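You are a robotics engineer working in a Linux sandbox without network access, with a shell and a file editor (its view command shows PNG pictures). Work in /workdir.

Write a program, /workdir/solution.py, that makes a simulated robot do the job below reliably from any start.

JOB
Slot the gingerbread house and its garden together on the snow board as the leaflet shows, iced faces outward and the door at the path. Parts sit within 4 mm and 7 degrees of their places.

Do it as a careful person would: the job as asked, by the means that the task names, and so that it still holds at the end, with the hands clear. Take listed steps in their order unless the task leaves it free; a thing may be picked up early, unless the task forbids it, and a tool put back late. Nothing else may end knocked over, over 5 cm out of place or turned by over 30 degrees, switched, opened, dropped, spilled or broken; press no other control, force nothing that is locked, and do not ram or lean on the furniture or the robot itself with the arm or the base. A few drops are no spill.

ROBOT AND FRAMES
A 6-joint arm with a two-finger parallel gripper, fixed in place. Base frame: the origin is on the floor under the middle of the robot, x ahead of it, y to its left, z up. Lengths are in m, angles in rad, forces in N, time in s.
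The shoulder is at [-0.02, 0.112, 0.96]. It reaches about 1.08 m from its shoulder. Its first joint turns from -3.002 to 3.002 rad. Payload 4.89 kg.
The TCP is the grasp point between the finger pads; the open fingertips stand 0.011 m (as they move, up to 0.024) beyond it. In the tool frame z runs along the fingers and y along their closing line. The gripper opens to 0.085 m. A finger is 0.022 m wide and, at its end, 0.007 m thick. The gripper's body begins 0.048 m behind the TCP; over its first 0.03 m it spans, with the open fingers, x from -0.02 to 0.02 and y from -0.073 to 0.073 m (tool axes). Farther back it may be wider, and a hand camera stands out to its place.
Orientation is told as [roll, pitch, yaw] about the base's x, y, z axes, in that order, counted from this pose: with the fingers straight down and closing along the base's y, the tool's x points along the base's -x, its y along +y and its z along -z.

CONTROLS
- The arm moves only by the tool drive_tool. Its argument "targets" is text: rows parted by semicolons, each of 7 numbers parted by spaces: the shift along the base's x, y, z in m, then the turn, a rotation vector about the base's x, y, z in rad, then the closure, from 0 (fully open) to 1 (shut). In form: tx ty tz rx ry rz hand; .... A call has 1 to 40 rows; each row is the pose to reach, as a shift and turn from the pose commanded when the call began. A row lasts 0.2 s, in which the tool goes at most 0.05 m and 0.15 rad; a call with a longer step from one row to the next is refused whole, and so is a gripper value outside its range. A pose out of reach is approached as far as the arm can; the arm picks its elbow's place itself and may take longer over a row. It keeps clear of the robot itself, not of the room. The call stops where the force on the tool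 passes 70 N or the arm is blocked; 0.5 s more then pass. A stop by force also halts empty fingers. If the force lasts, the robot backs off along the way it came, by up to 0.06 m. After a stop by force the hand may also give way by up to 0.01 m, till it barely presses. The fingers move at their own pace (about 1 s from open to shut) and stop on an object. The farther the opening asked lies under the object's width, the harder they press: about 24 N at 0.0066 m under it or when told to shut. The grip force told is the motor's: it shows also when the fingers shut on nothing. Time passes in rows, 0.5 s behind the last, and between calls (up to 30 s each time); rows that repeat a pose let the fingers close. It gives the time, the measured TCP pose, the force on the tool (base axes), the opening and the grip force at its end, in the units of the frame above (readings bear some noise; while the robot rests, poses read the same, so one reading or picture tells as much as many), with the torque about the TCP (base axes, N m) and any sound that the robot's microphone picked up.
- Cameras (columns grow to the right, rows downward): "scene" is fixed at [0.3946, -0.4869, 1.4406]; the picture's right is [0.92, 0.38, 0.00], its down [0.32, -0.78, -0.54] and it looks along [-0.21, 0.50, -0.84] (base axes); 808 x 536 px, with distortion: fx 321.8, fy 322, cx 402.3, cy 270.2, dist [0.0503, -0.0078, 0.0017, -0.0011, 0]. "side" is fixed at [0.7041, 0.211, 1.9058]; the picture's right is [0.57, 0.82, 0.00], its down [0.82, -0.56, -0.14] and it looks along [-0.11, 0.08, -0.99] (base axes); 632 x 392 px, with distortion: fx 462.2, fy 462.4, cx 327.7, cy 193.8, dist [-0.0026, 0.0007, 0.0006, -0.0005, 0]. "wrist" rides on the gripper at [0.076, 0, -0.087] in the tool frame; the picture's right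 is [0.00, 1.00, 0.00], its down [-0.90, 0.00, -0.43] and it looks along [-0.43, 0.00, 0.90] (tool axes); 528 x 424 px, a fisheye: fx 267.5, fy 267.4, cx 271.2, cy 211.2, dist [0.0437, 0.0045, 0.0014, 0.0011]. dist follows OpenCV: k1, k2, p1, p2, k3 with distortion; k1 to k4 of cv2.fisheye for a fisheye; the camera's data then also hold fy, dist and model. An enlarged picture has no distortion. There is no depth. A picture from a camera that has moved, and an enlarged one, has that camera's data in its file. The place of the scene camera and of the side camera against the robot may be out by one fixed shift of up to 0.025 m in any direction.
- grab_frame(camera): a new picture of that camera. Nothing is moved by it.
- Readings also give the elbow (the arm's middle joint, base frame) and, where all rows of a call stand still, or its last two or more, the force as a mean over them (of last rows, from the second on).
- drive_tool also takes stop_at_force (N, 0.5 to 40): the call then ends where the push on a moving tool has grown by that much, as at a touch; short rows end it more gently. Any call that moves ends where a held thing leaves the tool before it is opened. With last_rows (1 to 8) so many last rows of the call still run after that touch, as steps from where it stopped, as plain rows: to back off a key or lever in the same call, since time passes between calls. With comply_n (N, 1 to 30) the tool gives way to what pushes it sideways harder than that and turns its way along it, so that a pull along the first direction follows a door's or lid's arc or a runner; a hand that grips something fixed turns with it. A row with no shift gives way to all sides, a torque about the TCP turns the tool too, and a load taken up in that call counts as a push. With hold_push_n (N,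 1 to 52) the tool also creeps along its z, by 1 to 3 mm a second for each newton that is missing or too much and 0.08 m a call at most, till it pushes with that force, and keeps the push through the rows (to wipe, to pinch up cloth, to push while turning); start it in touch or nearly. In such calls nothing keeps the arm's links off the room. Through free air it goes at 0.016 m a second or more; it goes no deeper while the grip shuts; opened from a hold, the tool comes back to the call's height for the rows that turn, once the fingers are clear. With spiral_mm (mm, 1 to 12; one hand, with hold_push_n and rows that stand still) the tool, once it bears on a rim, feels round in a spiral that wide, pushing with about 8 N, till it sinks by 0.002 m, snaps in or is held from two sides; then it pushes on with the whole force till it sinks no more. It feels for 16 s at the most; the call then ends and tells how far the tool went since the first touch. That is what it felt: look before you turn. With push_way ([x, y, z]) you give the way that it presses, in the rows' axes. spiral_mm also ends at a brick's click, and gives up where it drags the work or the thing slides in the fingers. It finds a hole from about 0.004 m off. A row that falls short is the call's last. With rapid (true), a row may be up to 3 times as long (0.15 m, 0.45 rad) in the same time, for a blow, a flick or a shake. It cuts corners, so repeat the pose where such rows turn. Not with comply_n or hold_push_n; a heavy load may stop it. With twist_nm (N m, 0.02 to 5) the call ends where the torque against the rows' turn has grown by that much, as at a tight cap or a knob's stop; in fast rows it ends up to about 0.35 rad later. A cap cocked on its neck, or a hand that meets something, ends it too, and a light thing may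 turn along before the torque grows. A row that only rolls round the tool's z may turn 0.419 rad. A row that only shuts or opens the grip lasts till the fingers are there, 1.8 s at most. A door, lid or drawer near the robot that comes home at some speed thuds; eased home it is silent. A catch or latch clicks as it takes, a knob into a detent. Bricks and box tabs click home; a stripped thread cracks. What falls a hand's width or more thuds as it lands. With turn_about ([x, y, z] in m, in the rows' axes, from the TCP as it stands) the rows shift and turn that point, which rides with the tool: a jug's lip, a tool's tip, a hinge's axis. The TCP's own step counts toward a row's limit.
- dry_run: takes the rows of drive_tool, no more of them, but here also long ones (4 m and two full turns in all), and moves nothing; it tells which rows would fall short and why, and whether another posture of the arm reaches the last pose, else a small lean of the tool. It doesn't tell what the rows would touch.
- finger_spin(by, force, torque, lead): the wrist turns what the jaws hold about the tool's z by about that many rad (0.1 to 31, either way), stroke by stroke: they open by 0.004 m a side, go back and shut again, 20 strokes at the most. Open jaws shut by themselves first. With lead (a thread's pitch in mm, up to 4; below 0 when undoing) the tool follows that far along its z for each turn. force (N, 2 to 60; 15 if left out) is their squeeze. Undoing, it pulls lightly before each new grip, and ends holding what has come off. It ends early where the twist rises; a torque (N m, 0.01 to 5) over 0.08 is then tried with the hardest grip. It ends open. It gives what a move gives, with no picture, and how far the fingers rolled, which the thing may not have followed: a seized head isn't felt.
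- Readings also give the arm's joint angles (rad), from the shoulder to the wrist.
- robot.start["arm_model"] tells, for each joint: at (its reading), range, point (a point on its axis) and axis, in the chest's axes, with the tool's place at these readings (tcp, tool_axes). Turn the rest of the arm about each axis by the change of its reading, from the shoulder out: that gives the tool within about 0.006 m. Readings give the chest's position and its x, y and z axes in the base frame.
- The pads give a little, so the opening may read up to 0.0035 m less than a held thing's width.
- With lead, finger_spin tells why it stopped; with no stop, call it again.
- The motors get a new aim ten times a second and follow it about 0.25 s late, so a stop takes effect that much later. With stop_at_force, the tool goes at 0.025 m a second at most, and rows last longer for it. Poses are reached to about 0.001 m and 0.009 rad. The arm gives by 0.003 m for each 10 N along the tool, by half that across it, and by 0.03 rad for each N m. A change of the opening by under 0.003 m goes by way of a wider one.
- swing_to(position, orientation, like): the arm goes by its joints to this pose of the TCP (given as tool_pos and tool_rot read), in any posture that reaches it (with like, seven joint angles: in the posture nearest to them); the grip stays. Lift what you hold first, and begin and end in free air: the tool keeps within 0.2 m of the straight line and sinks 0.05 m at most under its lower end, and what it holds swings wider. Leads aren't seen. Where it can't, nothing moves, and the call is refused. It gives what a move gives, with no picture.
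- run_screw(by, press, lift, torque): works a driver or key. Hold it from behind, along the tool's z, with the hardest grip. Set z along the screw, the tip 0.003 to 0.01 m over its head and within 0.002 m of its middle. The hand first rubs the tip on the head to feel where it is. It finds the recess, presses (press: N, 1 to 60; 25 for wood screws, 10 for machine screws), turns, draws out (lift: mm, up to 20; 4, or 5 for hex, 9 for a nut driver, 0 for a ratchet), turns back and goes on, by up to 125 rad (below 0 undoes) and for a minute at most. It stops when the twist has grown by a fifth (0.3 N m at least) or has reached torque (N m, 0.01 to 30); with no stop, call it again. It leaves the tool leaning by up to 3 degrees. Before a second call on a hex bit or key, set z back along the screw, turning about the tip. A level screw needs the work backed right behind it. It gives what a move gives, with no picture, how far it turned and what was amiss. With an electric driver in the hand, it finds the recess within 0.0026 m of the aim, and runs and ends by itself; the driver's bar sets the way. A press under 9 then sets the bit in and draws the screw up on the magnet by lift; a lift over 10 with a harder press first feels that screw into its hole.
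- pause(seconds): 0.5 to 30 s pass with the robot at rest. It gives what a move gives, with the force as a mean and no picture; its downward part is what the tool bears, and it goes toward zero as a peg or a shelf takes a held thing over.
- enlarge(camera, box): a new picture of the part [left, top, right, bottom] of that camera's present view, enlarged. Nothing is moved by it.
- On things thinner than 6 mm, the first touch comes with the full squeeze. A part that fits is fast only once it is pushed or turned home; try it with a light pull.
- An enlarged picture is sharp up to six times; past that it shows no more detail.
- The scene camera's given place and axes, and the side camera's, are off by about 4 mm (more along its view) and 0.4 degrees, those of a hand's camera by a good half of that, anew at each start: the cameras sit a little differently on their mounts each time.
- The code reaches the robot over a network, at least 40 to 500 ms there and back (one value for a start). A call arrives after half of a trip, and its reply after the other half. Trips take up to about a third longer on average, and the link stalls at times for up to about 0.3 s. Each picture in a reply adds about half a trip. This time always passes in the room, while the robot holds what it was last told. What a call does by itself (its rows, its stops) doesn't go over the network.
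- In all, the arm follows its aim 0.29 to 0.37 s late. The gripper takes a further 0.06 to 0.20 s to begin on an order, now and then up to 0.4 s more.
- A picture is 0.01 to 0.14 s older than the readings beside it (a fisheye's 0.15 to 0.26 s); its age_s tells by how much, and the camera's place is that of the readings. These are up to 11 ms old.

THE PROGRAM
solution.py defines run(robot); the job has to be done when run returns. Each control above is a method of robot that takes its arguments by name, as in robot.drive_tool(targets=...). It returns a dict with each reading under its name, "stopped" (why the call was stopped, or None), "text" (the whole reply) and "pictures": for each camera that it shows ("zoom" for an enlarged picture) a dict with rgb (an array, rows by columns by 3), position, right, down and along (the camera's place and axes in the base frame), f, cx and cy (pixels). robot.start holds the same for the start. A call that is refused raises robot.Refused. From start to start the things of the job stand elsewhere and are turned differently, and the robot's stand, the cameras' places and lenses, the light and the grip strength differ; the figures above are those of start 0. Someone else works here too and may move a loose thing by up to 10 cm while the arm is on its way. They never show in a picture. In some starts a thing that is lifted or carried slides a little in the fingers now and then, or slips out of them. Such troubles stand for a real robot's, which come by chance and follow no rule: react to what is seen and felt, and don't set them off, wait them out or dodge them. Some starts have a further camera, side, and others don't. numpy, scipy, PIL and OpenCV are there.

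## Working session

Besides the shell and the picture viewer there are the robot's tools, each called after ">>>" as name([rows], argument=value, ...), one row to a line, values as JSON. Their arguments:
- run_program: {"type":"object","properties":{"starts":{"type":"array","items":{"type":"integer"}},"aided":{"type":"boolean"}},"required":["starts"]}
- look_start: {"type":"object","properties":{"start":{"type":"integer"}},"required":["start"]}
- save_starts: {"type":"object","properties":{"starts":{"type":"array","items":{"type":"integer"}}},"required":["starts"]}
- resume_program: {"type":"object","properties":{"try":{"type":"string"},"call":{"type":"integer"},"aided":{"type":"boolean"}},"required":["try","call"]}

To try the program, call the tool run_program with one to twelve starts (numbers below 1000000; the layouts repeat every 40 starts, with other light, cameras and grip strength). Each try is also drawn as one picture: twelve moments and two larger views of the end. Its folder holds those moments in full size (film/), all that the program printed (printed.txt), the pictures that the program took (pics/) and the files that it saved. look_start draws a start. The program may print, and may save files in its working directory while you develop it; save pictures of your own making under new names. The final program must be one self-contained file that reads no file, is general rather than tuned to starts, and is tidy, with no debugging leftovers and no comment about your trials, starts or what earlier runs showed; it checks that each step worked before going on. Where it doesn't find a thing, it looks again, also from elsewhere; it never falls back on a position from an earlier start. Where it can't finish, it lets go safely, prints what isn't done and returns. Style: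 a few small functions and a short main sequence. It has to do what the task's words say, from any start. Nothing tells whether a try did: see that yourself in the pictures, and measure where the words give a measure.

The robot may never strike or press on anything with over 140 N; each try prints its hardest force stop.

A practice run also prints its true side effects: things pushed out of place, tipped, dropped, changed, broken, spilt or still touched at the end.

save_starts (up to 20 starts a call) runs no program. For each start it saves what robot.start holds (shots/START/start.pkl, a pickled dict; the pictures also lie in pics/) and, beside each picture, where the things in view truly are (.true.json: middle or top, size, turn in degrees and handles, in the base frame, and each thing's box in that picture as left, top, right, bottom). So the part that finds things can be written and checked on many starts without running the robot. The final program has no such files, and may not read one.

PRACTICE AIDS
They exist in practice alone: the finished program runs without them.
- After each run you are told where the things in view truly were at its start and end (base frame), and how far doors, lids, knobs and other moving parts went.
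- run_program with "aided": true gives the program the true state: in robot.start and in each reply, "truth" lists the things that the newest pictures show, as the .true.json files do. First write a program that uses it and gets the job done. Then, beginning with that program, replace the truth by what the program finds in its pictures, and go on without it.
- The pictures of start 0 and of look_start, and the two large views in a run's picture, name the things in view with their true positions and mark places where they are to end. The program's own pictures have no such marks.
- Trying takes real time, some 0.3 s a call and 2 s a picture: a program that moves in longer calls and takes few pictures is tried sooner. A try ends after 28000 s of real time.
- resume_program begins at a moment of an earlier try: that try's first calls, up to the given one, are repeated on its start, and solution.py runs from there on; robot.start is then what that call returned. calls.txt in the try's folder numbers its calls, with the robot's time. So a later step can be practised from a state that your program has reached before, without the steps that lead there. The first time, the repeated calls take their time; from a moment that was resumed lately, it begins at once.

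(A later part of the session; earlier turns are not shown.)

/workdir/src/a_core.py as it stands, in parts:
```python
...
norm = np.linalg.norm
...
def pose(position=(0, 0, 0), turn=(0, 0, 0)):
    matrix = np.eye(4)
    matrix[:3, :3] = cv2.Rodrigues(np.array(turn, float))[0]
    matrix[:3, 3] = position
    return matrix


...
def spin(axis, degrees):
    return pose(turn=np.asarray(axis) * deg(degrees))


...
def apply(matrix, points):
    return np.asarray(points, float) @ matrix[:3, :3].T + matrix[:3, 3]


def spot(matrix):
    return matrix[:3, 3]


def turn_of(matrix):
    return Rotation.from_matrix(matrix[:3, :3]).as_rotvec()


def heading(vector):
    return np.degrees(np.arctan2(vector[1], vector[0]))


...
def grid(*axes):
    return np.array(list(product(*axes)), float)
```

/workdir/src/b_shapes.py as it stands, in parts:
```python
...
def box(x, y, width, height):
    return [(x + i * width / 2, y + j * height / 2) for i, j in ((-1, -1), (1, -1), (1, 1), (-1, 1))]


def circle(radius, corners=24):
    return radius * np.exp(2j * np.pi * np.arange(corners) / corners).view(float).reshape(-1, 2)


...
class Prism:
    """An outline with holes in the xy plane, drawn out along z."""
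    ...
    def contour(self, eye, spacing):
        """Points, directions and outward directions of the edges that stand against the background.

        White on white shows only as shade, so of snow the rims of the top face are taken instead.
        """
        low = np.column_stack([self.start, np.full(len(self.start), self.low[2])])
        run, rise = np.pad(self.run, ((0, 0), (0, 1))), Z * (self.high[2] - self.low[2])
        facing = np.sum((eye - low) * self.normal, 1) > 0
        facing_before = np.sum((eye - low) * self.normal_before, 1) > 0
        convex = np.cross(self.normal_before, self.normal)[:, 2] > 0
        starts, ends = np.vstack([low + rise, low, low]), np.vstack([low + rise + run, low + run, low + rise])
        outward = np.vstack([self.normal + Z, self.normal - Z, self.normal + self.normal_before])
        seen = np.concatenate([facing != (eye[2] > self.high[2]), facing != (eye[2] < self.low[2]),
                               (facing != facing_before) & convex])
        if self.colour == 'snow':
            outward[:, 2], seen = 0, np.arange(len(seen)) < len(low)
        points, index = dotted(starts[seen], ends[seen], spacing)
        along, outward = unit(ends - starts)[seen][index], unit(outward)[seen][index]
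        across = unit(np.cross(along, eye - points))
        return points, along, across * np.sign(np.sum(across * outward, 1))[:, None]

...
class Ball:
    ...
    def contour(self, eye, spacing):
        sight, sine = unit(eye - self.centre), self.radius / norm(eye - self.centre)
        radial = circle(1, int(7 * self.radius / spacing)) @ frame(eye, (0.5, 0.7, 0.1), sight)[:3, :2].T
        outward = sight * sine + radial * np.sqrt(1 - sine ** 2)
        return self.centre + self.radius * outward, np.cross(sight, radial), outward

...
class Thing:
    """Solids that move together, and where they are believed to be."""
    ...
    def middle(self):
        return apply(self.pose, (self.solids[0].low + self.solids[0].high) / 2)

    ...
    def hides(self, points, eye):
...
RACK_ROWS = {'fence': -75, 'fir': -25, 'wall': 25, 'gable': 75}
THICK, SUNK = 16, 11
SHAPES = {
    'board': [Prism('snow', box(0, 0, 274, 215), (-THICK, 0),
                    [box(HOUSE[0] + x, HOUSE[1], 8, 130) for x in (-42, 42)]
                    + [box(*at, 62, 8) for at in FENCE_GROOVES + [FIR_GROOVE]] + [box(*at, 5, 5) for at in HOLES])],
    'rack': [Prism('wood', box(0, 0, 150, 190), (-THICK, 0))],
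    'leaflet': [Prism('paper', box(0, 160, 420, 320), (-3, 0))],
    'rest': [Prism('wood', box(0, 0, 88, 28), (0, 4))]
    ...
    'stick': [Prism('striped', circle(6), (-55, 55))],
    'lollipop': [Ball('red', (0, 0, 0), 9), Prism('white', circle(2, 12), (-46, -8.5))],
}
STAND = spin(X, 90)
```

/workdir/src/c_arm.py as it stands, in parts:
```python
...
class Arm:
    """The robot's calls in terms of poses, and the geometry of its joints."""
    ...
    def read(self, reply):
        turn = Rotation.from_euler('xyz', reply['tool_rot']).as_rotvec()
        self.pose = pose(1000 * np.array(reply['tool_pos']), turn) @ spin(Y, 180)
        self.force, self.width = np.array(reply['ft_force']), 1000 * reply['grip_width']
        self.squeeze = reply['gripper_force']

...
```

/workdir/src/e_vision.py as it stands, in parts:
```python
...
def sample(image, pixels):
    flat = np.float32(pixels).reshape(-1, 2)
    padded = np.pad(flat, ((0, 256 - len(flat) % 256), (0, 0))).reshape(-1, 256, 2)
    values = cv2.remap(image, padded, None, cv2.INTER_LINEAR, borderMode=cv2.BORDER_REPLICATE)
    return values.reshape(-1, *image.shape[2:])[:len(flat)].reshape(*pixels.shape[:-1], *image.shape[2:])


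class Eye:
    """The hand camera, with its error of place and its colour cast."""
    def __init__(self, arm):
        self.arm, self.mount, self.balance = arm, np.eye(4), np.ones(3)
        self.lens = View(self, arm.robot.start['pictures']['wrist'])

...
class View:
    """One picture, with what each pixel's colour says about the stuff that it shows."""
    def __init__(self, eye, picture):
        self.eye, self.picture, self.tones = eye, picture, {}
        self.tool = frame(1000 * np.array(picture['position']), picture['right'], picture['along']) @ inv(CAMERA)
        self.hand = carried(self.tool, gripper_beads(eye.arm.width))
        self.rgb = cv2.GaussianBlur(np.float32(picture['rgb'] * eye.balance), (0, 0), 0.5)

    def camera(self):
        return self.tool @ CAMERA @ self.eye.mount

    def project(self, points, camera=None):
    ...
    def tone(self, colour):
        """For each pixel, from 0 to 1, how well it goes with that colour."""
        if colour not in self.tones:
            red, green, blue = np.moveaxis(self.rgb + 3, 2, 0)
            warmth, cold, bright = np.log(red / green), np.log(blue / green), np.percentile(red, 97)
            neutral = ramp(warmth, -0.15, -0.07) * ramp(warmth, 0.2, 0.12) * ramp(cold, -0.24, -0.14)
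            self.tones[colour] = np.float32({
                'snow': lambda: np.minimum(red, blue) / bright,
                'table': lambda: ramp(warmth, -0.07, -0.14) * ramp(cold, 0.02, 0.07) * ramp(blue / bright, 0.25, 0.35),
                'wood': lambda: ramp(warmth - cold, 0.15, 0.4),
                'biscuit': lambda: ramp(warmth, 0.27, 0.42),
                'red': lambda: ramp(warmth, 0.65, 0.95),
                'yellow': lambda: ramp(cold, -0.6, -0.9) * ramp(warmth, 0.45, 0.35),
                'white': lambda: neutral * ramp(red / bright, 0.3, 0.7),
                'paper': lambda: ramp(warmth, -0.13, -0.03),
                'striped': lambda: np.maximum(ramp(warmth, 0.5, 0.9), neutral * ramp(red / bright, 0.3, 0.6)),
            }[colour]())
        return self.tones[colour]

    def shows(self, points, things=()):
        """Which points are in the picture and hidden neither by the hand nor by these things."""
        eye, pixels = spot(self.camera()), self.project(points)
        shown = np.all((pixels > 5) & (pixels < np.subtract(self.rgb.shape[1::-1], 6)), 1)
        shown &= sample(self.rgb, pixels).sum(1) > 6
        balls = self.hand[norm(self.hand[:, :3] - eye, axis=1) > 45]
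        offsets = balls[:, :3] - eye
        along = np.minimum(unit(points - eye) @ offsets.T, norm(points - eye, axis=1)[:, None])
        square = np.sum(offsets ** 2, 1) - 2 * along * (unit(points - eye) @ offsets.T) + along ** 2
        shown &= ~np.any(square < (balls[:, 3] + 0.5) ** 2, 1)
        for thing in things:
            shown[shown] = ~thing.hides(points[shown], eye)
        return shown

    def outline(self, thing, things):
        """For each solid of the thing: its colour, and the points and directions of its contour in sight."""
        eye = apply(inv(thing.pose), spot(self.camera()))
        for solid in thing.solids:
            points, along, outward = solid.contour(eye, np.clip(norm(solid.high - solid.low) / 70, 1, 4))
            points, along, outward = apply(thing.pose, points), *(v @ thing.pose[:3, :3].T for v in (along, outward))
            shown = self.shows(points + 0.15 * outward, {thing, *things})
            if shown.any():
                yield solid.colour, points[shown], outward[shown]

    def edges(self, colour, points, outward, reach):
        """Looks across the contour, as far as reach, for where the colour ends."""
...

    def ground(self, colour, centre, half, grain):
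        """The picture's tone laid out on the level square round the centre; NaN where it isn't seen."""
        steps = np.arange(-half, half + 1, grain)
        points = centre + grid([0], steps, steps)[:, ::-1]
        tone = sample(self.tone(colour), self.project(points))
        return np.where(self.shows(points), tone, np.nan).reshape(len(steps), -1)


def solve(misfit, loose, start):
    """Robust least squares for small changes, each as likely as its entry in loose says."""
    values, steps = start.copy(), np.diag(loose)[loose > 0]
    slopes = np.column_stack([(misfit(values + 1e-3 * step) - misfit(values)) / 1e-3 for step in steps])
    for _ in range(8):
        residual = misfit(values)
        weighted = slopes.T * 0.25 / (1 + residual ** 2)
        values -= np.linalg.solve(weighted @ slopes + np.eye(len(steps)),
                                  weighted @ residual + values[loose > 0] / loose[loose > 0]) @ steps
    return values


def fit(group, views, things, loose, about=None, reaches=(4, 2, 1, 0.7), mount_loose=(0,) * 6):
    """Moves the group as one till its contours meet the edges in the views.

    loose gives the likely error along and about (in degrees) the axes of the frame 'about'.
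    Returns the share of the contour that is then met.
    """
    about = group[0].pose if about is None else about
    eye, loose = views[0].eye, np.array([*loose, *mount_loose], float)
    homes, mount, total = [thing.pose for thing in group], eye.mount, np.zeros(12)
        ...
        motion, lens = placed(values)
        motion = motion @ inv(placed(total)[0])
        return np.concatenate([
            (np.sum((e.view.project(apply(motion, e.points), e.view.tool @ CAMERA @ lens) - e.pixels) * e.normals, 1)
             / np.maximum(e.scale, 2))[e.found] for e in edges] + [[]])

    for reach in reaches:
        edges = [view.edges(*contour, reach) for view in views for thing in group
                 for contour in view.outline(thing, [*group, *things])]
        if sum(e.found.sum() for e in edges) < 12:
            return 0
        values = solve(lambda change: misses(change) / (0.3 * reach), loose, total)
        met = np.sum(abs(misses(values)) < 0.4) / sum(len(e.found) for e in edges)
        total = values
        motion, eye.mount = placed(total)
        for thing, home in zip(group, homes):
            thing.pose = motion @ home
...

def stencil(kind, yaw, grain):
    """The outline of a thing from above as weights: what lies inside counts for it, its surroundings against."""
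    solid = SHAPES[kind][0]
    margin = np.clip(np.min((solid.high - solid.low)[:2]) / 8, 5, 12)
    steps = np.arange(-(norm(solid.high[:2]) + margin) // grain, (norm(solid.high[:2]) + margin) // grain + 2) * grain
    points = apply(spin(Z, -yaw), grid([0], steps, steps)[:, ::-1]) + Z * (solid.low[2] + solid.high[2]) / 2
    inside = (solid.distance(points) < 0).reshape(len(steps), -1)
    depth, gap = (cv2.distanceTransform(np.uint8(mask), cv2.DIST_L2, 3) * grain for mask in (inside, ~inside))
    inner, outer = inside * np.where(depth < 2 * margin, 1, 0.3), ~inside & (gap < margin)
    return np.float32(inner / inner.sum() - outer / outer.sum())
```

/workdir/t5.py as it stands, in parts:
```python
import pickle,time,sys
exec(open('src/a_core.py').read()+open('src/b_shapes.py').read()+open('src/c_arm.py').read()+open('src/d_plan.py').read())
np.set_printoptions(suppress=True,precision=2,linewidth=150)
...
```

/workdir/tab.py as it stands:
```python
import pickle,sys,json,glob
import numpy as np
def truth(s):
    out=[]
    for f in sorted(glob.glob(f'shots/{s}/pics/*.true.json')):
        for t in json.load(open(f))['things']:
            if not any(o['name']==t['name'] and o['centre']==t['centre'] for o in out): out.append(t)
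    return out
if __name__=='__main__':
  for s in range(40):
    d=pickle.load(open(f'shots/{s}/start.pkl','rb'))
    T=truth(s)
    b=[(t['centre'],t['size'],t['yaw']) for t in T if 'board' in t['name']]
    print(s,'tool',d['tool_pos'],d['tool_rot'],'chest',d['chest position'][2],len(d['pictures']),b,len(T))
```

View /workdir/tmp_m.png

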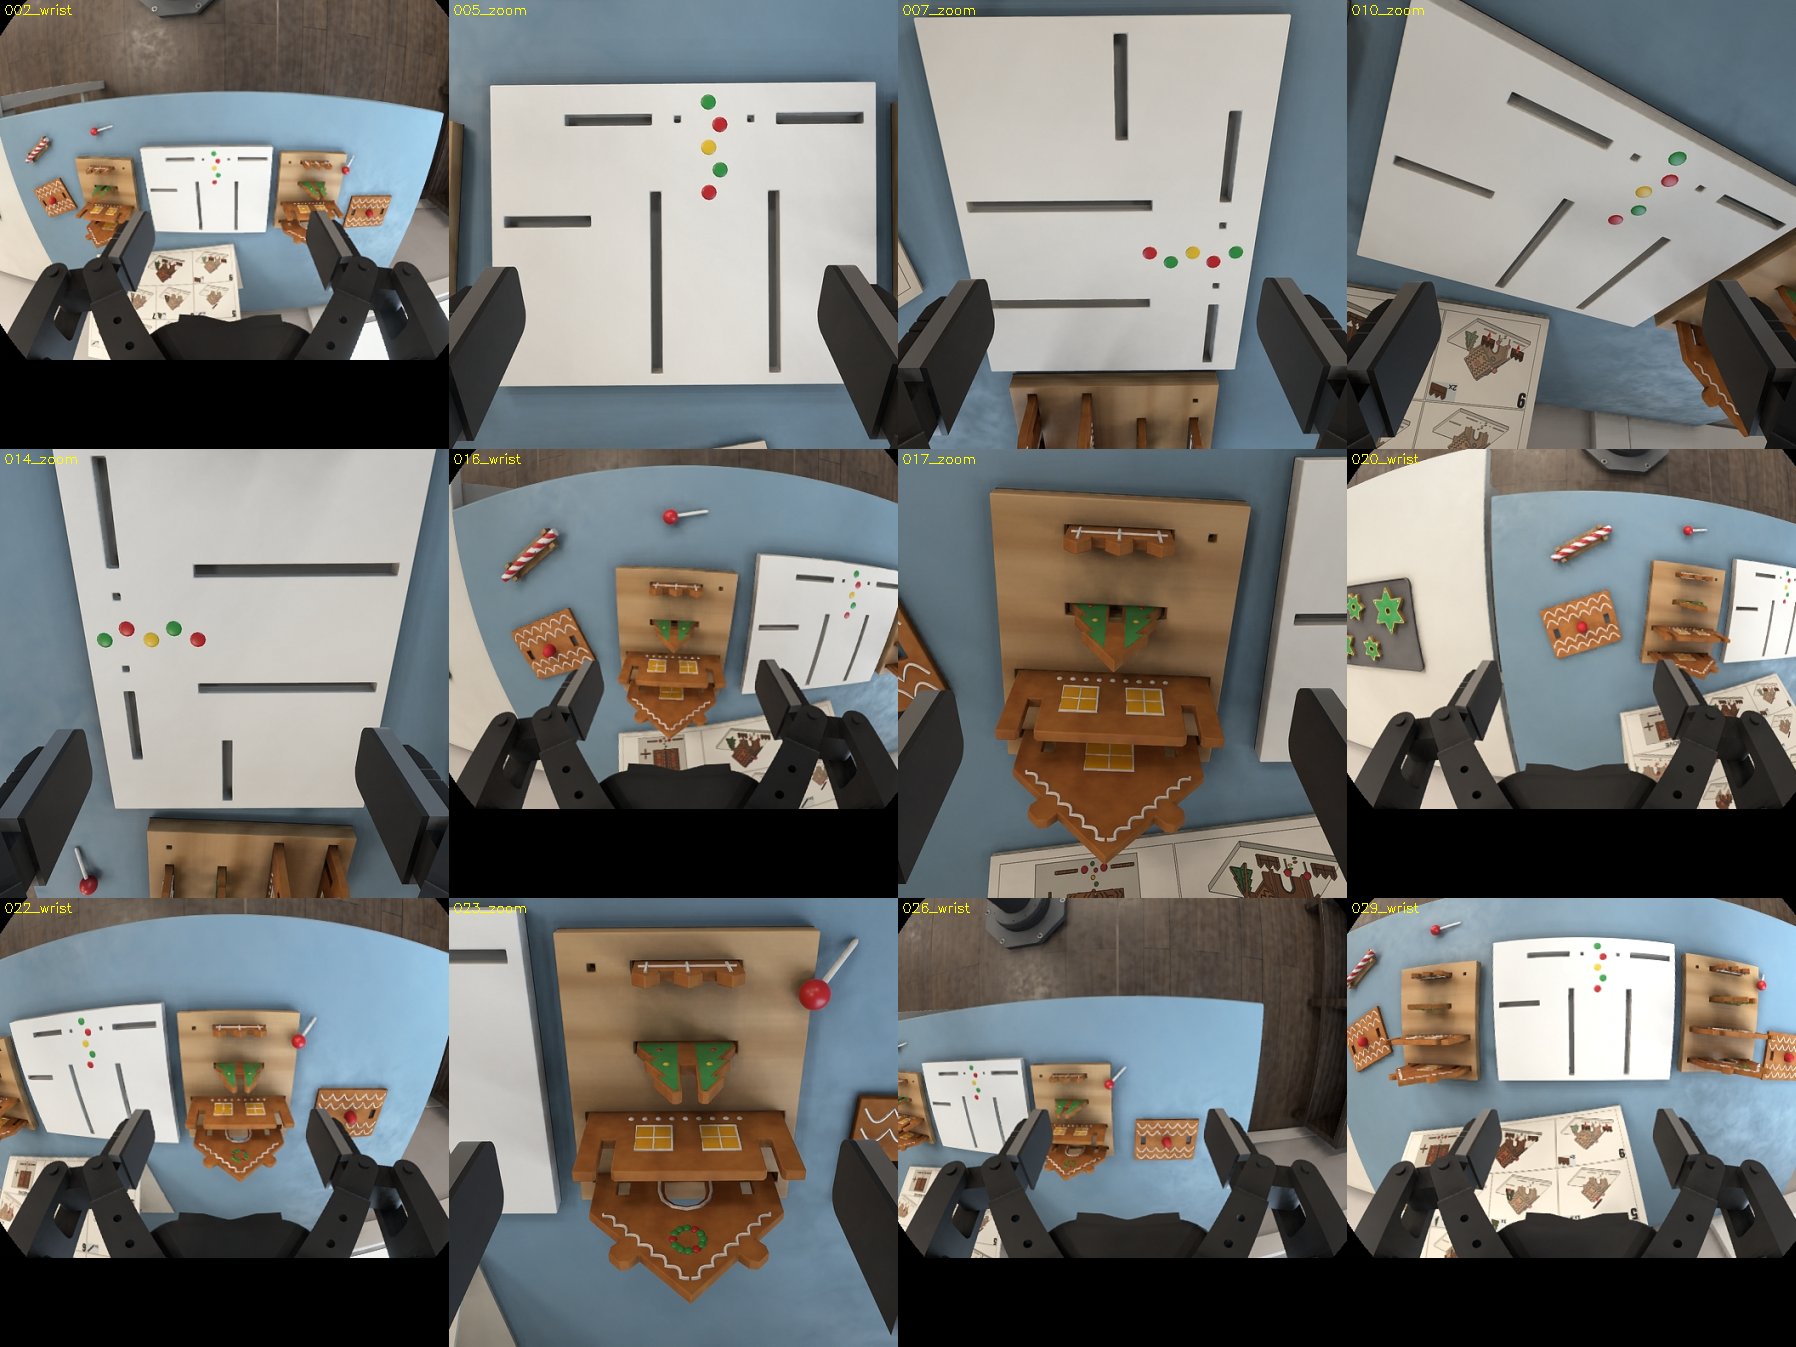

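```bash
cd /workdir && python - <<'E'
s=open('src/e_vision.py').read()
old=s[s.index('    def shows(self'):s.index('    def outline(self')]
new='''    def hand_mask(self):
        """1 for the pixels that show the room, 0 for those of the hand and the rim of the picture."""
        mask = np.float32(cv2.erode(np.uint8(self.rgb.sum(2) > 6), np.ones((9, 9)), borderValue=0))
        for *centre, radius in self.hand[self.hand[:, 3] < 17.5]:
            rim = self.project(Ball(None, centre, radius + 0.5).contour(spot(self.camera()), radius / 2)[0])
            cv2.fillConvexPoly(mask, np.int32(np.clip(rim, -9000, 9000)), 0)
        return mask

    def shows(self, points, things=()):
        """Which points are in the picture and hidden neither by the hand nor by these things."""
        shown = sample(self.free, self.project(points)) > 0.9
        for thing in things:
            shown[shown] = ~thing.hides(points[shown], spot(self.camera()))
        return shown

    def colour_at(self, colour, points, things=()):
        """The tone at the points; NaN where they aren't in sight."""
        flat = points.reshape(-1, 3)
        tone = np.where(self.shows(flat, things), sample(self.tone(colour), self.project(flat)), np.nan)
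        return tone.reshape(points.shape[:-1])

'''
s=s.replace(old,new)
s=s.replace("(0, 0), 0.5)\n","(0, 0), 0.5)\n        self.free = self.hand_mask()\n")
s=s[:s.index('    def ground(self')].rstrip()+'\n\n\n'+s[s.index('def solve('):s.index('def stencil(')]
s=s.replace("points, along, outward = solid.contour(","points, outward = solid.contour(")
s=s.replace("points, along, outward = apply(thing.pose, points), *(v @ thing.pose[:3, :3].T for v in (along, outward))","points, outward = apply(thing.pose, points), outward @ thing.pose[:3, :3].T")
s=s.replace("'snow': lambda: np.minimum(red, blue) / bright,","'snow': lambda: np.minimum(red, blue) / bright,")
open('src/e_vision.py','w').write(s.rstrip()+'\n\n')
s=open('src/b_shapes.py').read()
s=s.replace("return points, along, across * np.sign","return points, across * np.sign").replace("return self.centre + self.radius * outward, np.cross(sight, radial), outward","return self.centre + self.radius * outward, outward")
s=s.replace('"""Points, directions and outward directions of','"""Points and outward directions of')
s=s.replace("'leaflet': [Prism('paper', box(0, 160, 420, 320), (-3, 0))],","'leaflet': [Prism('paper', [(-97, 0), (97, 0), (97, 265)], (-210, 210))],")
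open('src/b_shapes.py','w').write(s)
E
cat > src/f_find.py <<'E'

# ---------------------------------------------------------------- finding

Footprint = namedtuple('Footprint', 'colour rings height base least')
FOOTPRINTS = {
    'board': Footprint('snow', np.split(SHAPES['board'][0].start, 8), THICK, np.eye(4), 0.2),
    'rack': Footprint('wood', [box(0, 0, 150, 190)], THICK, np.eye(4), 0.5),
    'leaflet': Footprint('paper', [box(0, 0, 420, 194)], 0, spin(Z, 90) @ STAND, 0.1),
    'roof': Footprint('biscuit', [box(0, 0, 96, 128)], 7, shift(z=-7), 0.35),
    'stick': Footprint('red', [box(0, 0, 12, 110)], 14, STAND, 0.2),
    'lollipop': Footprint('red', [circle(9)], 9, np.eye(4), 0.35),
}
LYING = (6, 6, 0.3, 0.1, 0.1, 4)
SCALLOPS = np.array([(x + 12 * abs(np.sin(np.pi * y / 20)), y, 7.8)
                     for x in (-41, -25, 15, 31) for y in range(-58, 59, 2)])


def mean_seen(values, axis=None, unseen=0.0):
    """The mean of what isn't NaN, drawn toward the value for the unseen where little was seen."""
    return (np.nansum(values, axis) + 0.01 * unseen) / (np.sum(~np.isnan(values), axis) + 0.01)


def stencil(rings, yaw, grain):
    """A footprint as weights: what lies just inside its outline counts for it, what lies outside against."""
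    margin = np.clip(np.ptp(rings[0], axis=0).min() / 8, 5, 12)
    half = int((norm(rings[0], axis=1).max() + margin) / grain) + 1
    inside = np.zeros((2 * half + 1,) * 2, np.uint8)
    cv2.fillPoly(inside, [np.int32(16 * (np.dot(ring, spin(Z, -yaw)[:2, :2]) / grain + half)) for ring in rings],
                 1, shift=4)
    depth, gap = (cv2.distanceTransform(mask, cv2.DIST_L2, 3) * grain for mask in (inside, 1 - inside))
    inner, outer = inside * np.where(depth < 2 * margin, 1, 0.3), (gap > 0) & (gap < margin + grain)
    return np.float32(inner / inner.sum() - outer / outer.sum())


def search(kind, views, things, centre, half, yaws=range(0, 180, 4)):
    """The best match for a footprint on the table round the centre, in what the things don't hide, or None."""
    colour, rings, height, base, least = FOOTPRINTS[kind]
    grain = 2 if kind in ('stick', 'lollipop') else 3
    steps = np.arange(-half, half + 1, grain)
    points = (centre + grid([height], steps, steps)[:, ::-1]).reshape(len(steps), -1, 3)
    tone = np.float32(mean_seen([view.colour_at(colour, points, things) for view in views], 0, 0.25))
    best = least, None
    for yaw in yaws if kind != 'lollipop' else [0]:
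        scores = cv2.filter2D(tone, -1, stencil(rings, yaw, grain), borderType=cv2.BORDER_REPLICATE)
        _, score, _, (column, row) = cv2.minMaxLoc(scores)
        if score > best[0]:
            best = score, Thing(kind, pose(points[row, column]) @ spin(Z, yaw) @ base)
    return best[1]


def turn_roof(roof, views, things):
    """Turns the roof's frame so that its scallops hang toward +x."""
    options = [roof.pose, roof.pose @ spin(Z, 180)]
    roof.pose = max(options, key=lambda option: mean_seen(
        [1 - view.colour_at('biscuit', apply(option, SCALLOPS), things) for view in views]))


def aim_lollipop(lollipop, views, things):
    """Turns the lollipop about its ball till the stick lies on the white line in the views."""
    options = [pose(spot(lollipop.pose)) @ spin(Z, yaw) @ spin(Y, tilt)
               for yaw, tilt in product(range(0, 360, 3), (81, 70, 58, 92, 104))]
    line = grid([0], [0, -4.5, 4.5], np.arange(-12, -45, -3))
    points = np.array([apply(option, line) for option in options]).reshape(len(options), 3, -1, 3)
    tone = mean_seen([view.colour_at('white', points, things) for view in views], 0, 0.1)
    scores = (tone[:, 0] - tone[:, 1:].mean(1)).mean(1) + 0.05 * (np.arange(len(options)) % 5 == 0)
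    lollipop.pose = options[np.argmax(scores)]


def examine(thing, views, things):
    """Works out exactly how a roughly found thing lies; returns the share of its contour that is met."""
    others = [other for other in things if other is not thing]
    level = pose(spot(thing.pose))
    if thing.kind == 'lollipop':
        fit([thing], views, others, (6, 6, 3, 0, 0, 0), level, (6, 3), only=0)
        aim_lollipop(thing, views, others)
        return fit([thing], views, others, (2, 2, 2, 6, 6, 0.01), reaches=(3, 1.5, 1))
    if thing.kind == 'stick':
        return fit([thing], views, others, (6, 6, 3, 0.1, 0.1, 4), level, (6, 3, 1.5, 1))
    met = fit([thing], views, others, LYING, level, (6, 3, 1.5, 1))
    if thing.kind == 'roof':
        turn_roof(thing, views, others)
    return met


def stock(rack, view, things):
    """The rack's plates, all fitted to a view from the front; fir and gable are told apart later."""
    plates = [Thing(kind, rack.pose @ shift(0, RACK_ROWS[kind.split()[-1]], -SUNK) @ STAND, rack)
              for kind in ('fence', 'pointed fir', 'wall', 'window gable')]
    met = fit([rack, *plates], [view], things, LYING, reaches=(10, 6, 3, 1.5, 1))
    return plates if met > 0.3 else None


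def window_in(gable, view, things):
    panes = apply(gable.pose, grid(range(-12, 13, 3), range(22, 46, 3), [4]))
    return mean_seen(view.colour_at('yellow', panes, things))


def fork_in(fir, view, things):
    """How much better the forked outline meets the picture than the pointed one."""
    others = [other for other in things if other is not fir]
    forked, pointed = (fit([Thing(kind, fir.pose)], [view], others, (0.5,) * 6, reaches=(1.5, 1))
                       for kind in ('forked fir', 'pointed fir'))
    return forked - pointed

E
python - <<'E'
s=open('/workdir/src/e_vision.py').read()
s=s.replace("mount_loose=(0,) * 6):","mount_loose=(0,) * 6, only=None):")
s=s.replace("for contour in view.outline(thing, [*group, *things])]","for contour in view.outline(thing, [*group, *things], only)]")
s=s.replace("def outline(self, thing, things):","def outline(self, thing, things, only=None):").replace("        for solid in thing.solids:\n            points, outward","        for solid in thing.solids if only is None else [thing.solids[only]]:\n            points, outward")
open('/workdir/src/e_vision.py','w').write(s)
E
cat > off.py <<'E'
"""offline helpers: exec this"""
import pickle,glob,time,sys,json,os
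exec(''.join(open(f).read() for f in sorted(glob.glob('/workdir/src/*.py'))))
np.set_printoptions(suppress=True,precision=2,linewidth=170)
def load(run):
    L=pickle.load(open(f'/workdir/runs/{run}/log.pkl','rb'))
    files=sorted(f for f in glob.glob(f'/workdir/runs/{run}/pics/*.png') if not os.path.basename(f).startswith('000'))
    k=0
    for i,(name,kw,r) in enumerate(L):
        for cam,p in r['pictures'].items():
            f=f'/workdir/runs/{run}/pics/000_{cam}.png' if i==0 else files[k]
            k+=i>0
            p['rgb']=cv2.imread(f)[:,:,::-1].copy(); p['file']=f
    return L
class Fake:
    class Refused(Exception): pass
    def __init__(s,L): s.start=L[0][2]
def views_of(L):
    arm=Arm(Fake(L)); eye=Eye(arm); V=[]
    for name,kw,r in L[1:]:
        if 'tool_pos' in r: arm.read(r)
        for p in r['pictures'].values(): V.append(View(eye,p))
    return arm,eye,V
def draw(view,group,things=(),scale=1.5,reach=1.5,mask=True):
    im=np.clip(view.picture['rgb'][:,:,::-1]*(1-.35*(view.free<.5)*mask)[...,None]+np.array([60,0,0])*((view.free<.5)*mask)[...,None],0,255).astype(np.uint8)
    im=cv2.resize(im,None,fx=scale,fy=scale,interpolation=cv2.INTER_CUBIC)
    for t in group:
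        for c in view.outline(t,[*group,*things]):
            e=view.edges(*c,reach); uv=view.project(e.points)
            miss=abs(np.sum((uv-e.pixels)*e.normals,1))/np.maximum(e.scale,2)
            for p,f,m in zip(uv,e.found,miss):
                cv2.circle(im,tuple(np.int32(((p+.5)*scale-.5)*16)),20,(0,255,0) if f and m<.4 else (0,255,255) if f else (255,0,255),-1,cv2.LINE_AA,4)
    return im
def sheet(ims,n,out='/workdir/tmp_m.png'):
    H=max(i.shape[0] for i in ims);W=max(i.shape[1] for i in ims)
    cs=[np.pad(i,((0,H-i.shape[0]),(0,W-i.shape[1]),(0,0))) for i in ims]
    while len(cs)%n: cs.append(cs[0]*0)
    cv2.imwrite(out,np.vstack([np.hstack(cs[i:i+n]) for i in range(0,len(cs),n)]))
def desc(t): return '%s %s yaw %.1f'%(t.kind,t.middle().round(1),heading(t.pose[:3,2 if t.kind in('lollipop','stick') else 0]))
E
cat > t7.py <<'E'
exec(open('off.py').read())
from tab import truth
for s in map(int,sys.argv[1:]):
    L=load(f'010_start{s}'); arm,eye,V=views_of(L); t0=time.time()
    T=truth(s)
    board=search('board',V[:1],[],np.array([680,250,740]),450,range(-130,-49,4))
    print(s,desc(board))
    print(fit([board],V[:1],[],(10,10,3,.1,.1,4),reaches=(10,5,3)),desc(board))
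    print(fit([board],V[1:5],[],(10,10,10,.02,.02,4),reaches=(8,5,3,1.5,1,.7),mount_loose=(4,4,4,.4,.4,.4)),desc(board),spot(eye.mount),np.degrees(turn_of(eye.mount)),time.time()-t0)
    c=spot(board.pose)-Z*16; things=[board]; wide=[V[i] for i in (0,5,7,8,10,11)]
    yaw=heading(board.pose[:3,0]); rv=[]
    for side,v in ((1,V[6]),(-1,V[9])):
        rack=search('rack',wide,things,apply(board.pose,(side*250,0,-16)),200,yaw+np.arange(-32,33,4))
        print('  ',desc(rack),end=' -> '); pl=stock(rack,v,things); print(desc(rack)); things+=[rack]+pl
        print('   window',window_in(pl[3],v,things),'fork',fork_in(pl[1],v,things)); rv.append(draw(v,[rack]+pl,things))
    print(time.time()-t0)
    leaf=search('leaflet',wide,things,apply(board.pose,(0,260,-16)),330,yaw+np.arange(-24,25,3)); print('  ',leaf and desc(leaf)); things.append(leaf)
    for kind in ('roof','roof','stick','lollipop','lollipop'):
        t=search(kind,wide,things,c,700)
        if t is None: print('  no',kind); continue
        m=examine(t,wide,things); things.append(t)
        tt=min((x for x in T if kind in x['name']),key=lambda x:norm(1000*np.array(x['centre'])-t.middle()))
        print('  ',desc(t),'met %.2f'%m,'true',tt['centre'],tt['yaw'],apply(t.pose,(0,0,-18.5)) if kind=='lollipop' else '',round(time.time()-t0,1))
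    sheet([draw(v,things,scale=1.5) for v in (V[0],V[7],V[11])]+rv+[draw(V[3],[board])],3)
E
python t7.py 34
```

```text
34 board [788. 199. 748.] yaw -90.0
0.9921568627450981 board [786.3 199.1 748.2] yaw -89.8
0.9973404255319149 board [789.5 200.3 747.8] yaw -90.2 [1.12 1.81 1.47] [ 0.01 -0.17  0.45] 1.0720112323760986
   rack [795.5 -42.7 747.7] yaw -94.2 -> rack [797.8 -43.9 747.7] yaw -93.6
   window 0.012368310010541035 fork -0.6340073824426257
   rack [788.5 427.3 747.9] yaw -90.2 -> rack [789.4 430.9 747.6] yaw -90.0
   window 0.00010870502884810772 fork 0.4733755827505827
3.4197022914886475
   leaflet [1073.5   67.3  872.2] yaw 8.8
   roof [ 815.2 -238.8  743.7] yaw -163.0 met 0.59 true [0.817, -0.238, 0.752] -163.0  16.1
  no roof
  no stick
   lollipop [854.7 612.5 752. ] yaw 39.6 met 0.28 true [0.718, 0.515, 0.755] -71.0 [840.7  600.95 748.61] 67.0
   lollipop [638.8 -45.4 749.4] yaw -81.1 met 0.63 true [0.637, -0.027, 0.746] 10.0 [636.02 -27.56 745.58] 84.6
```

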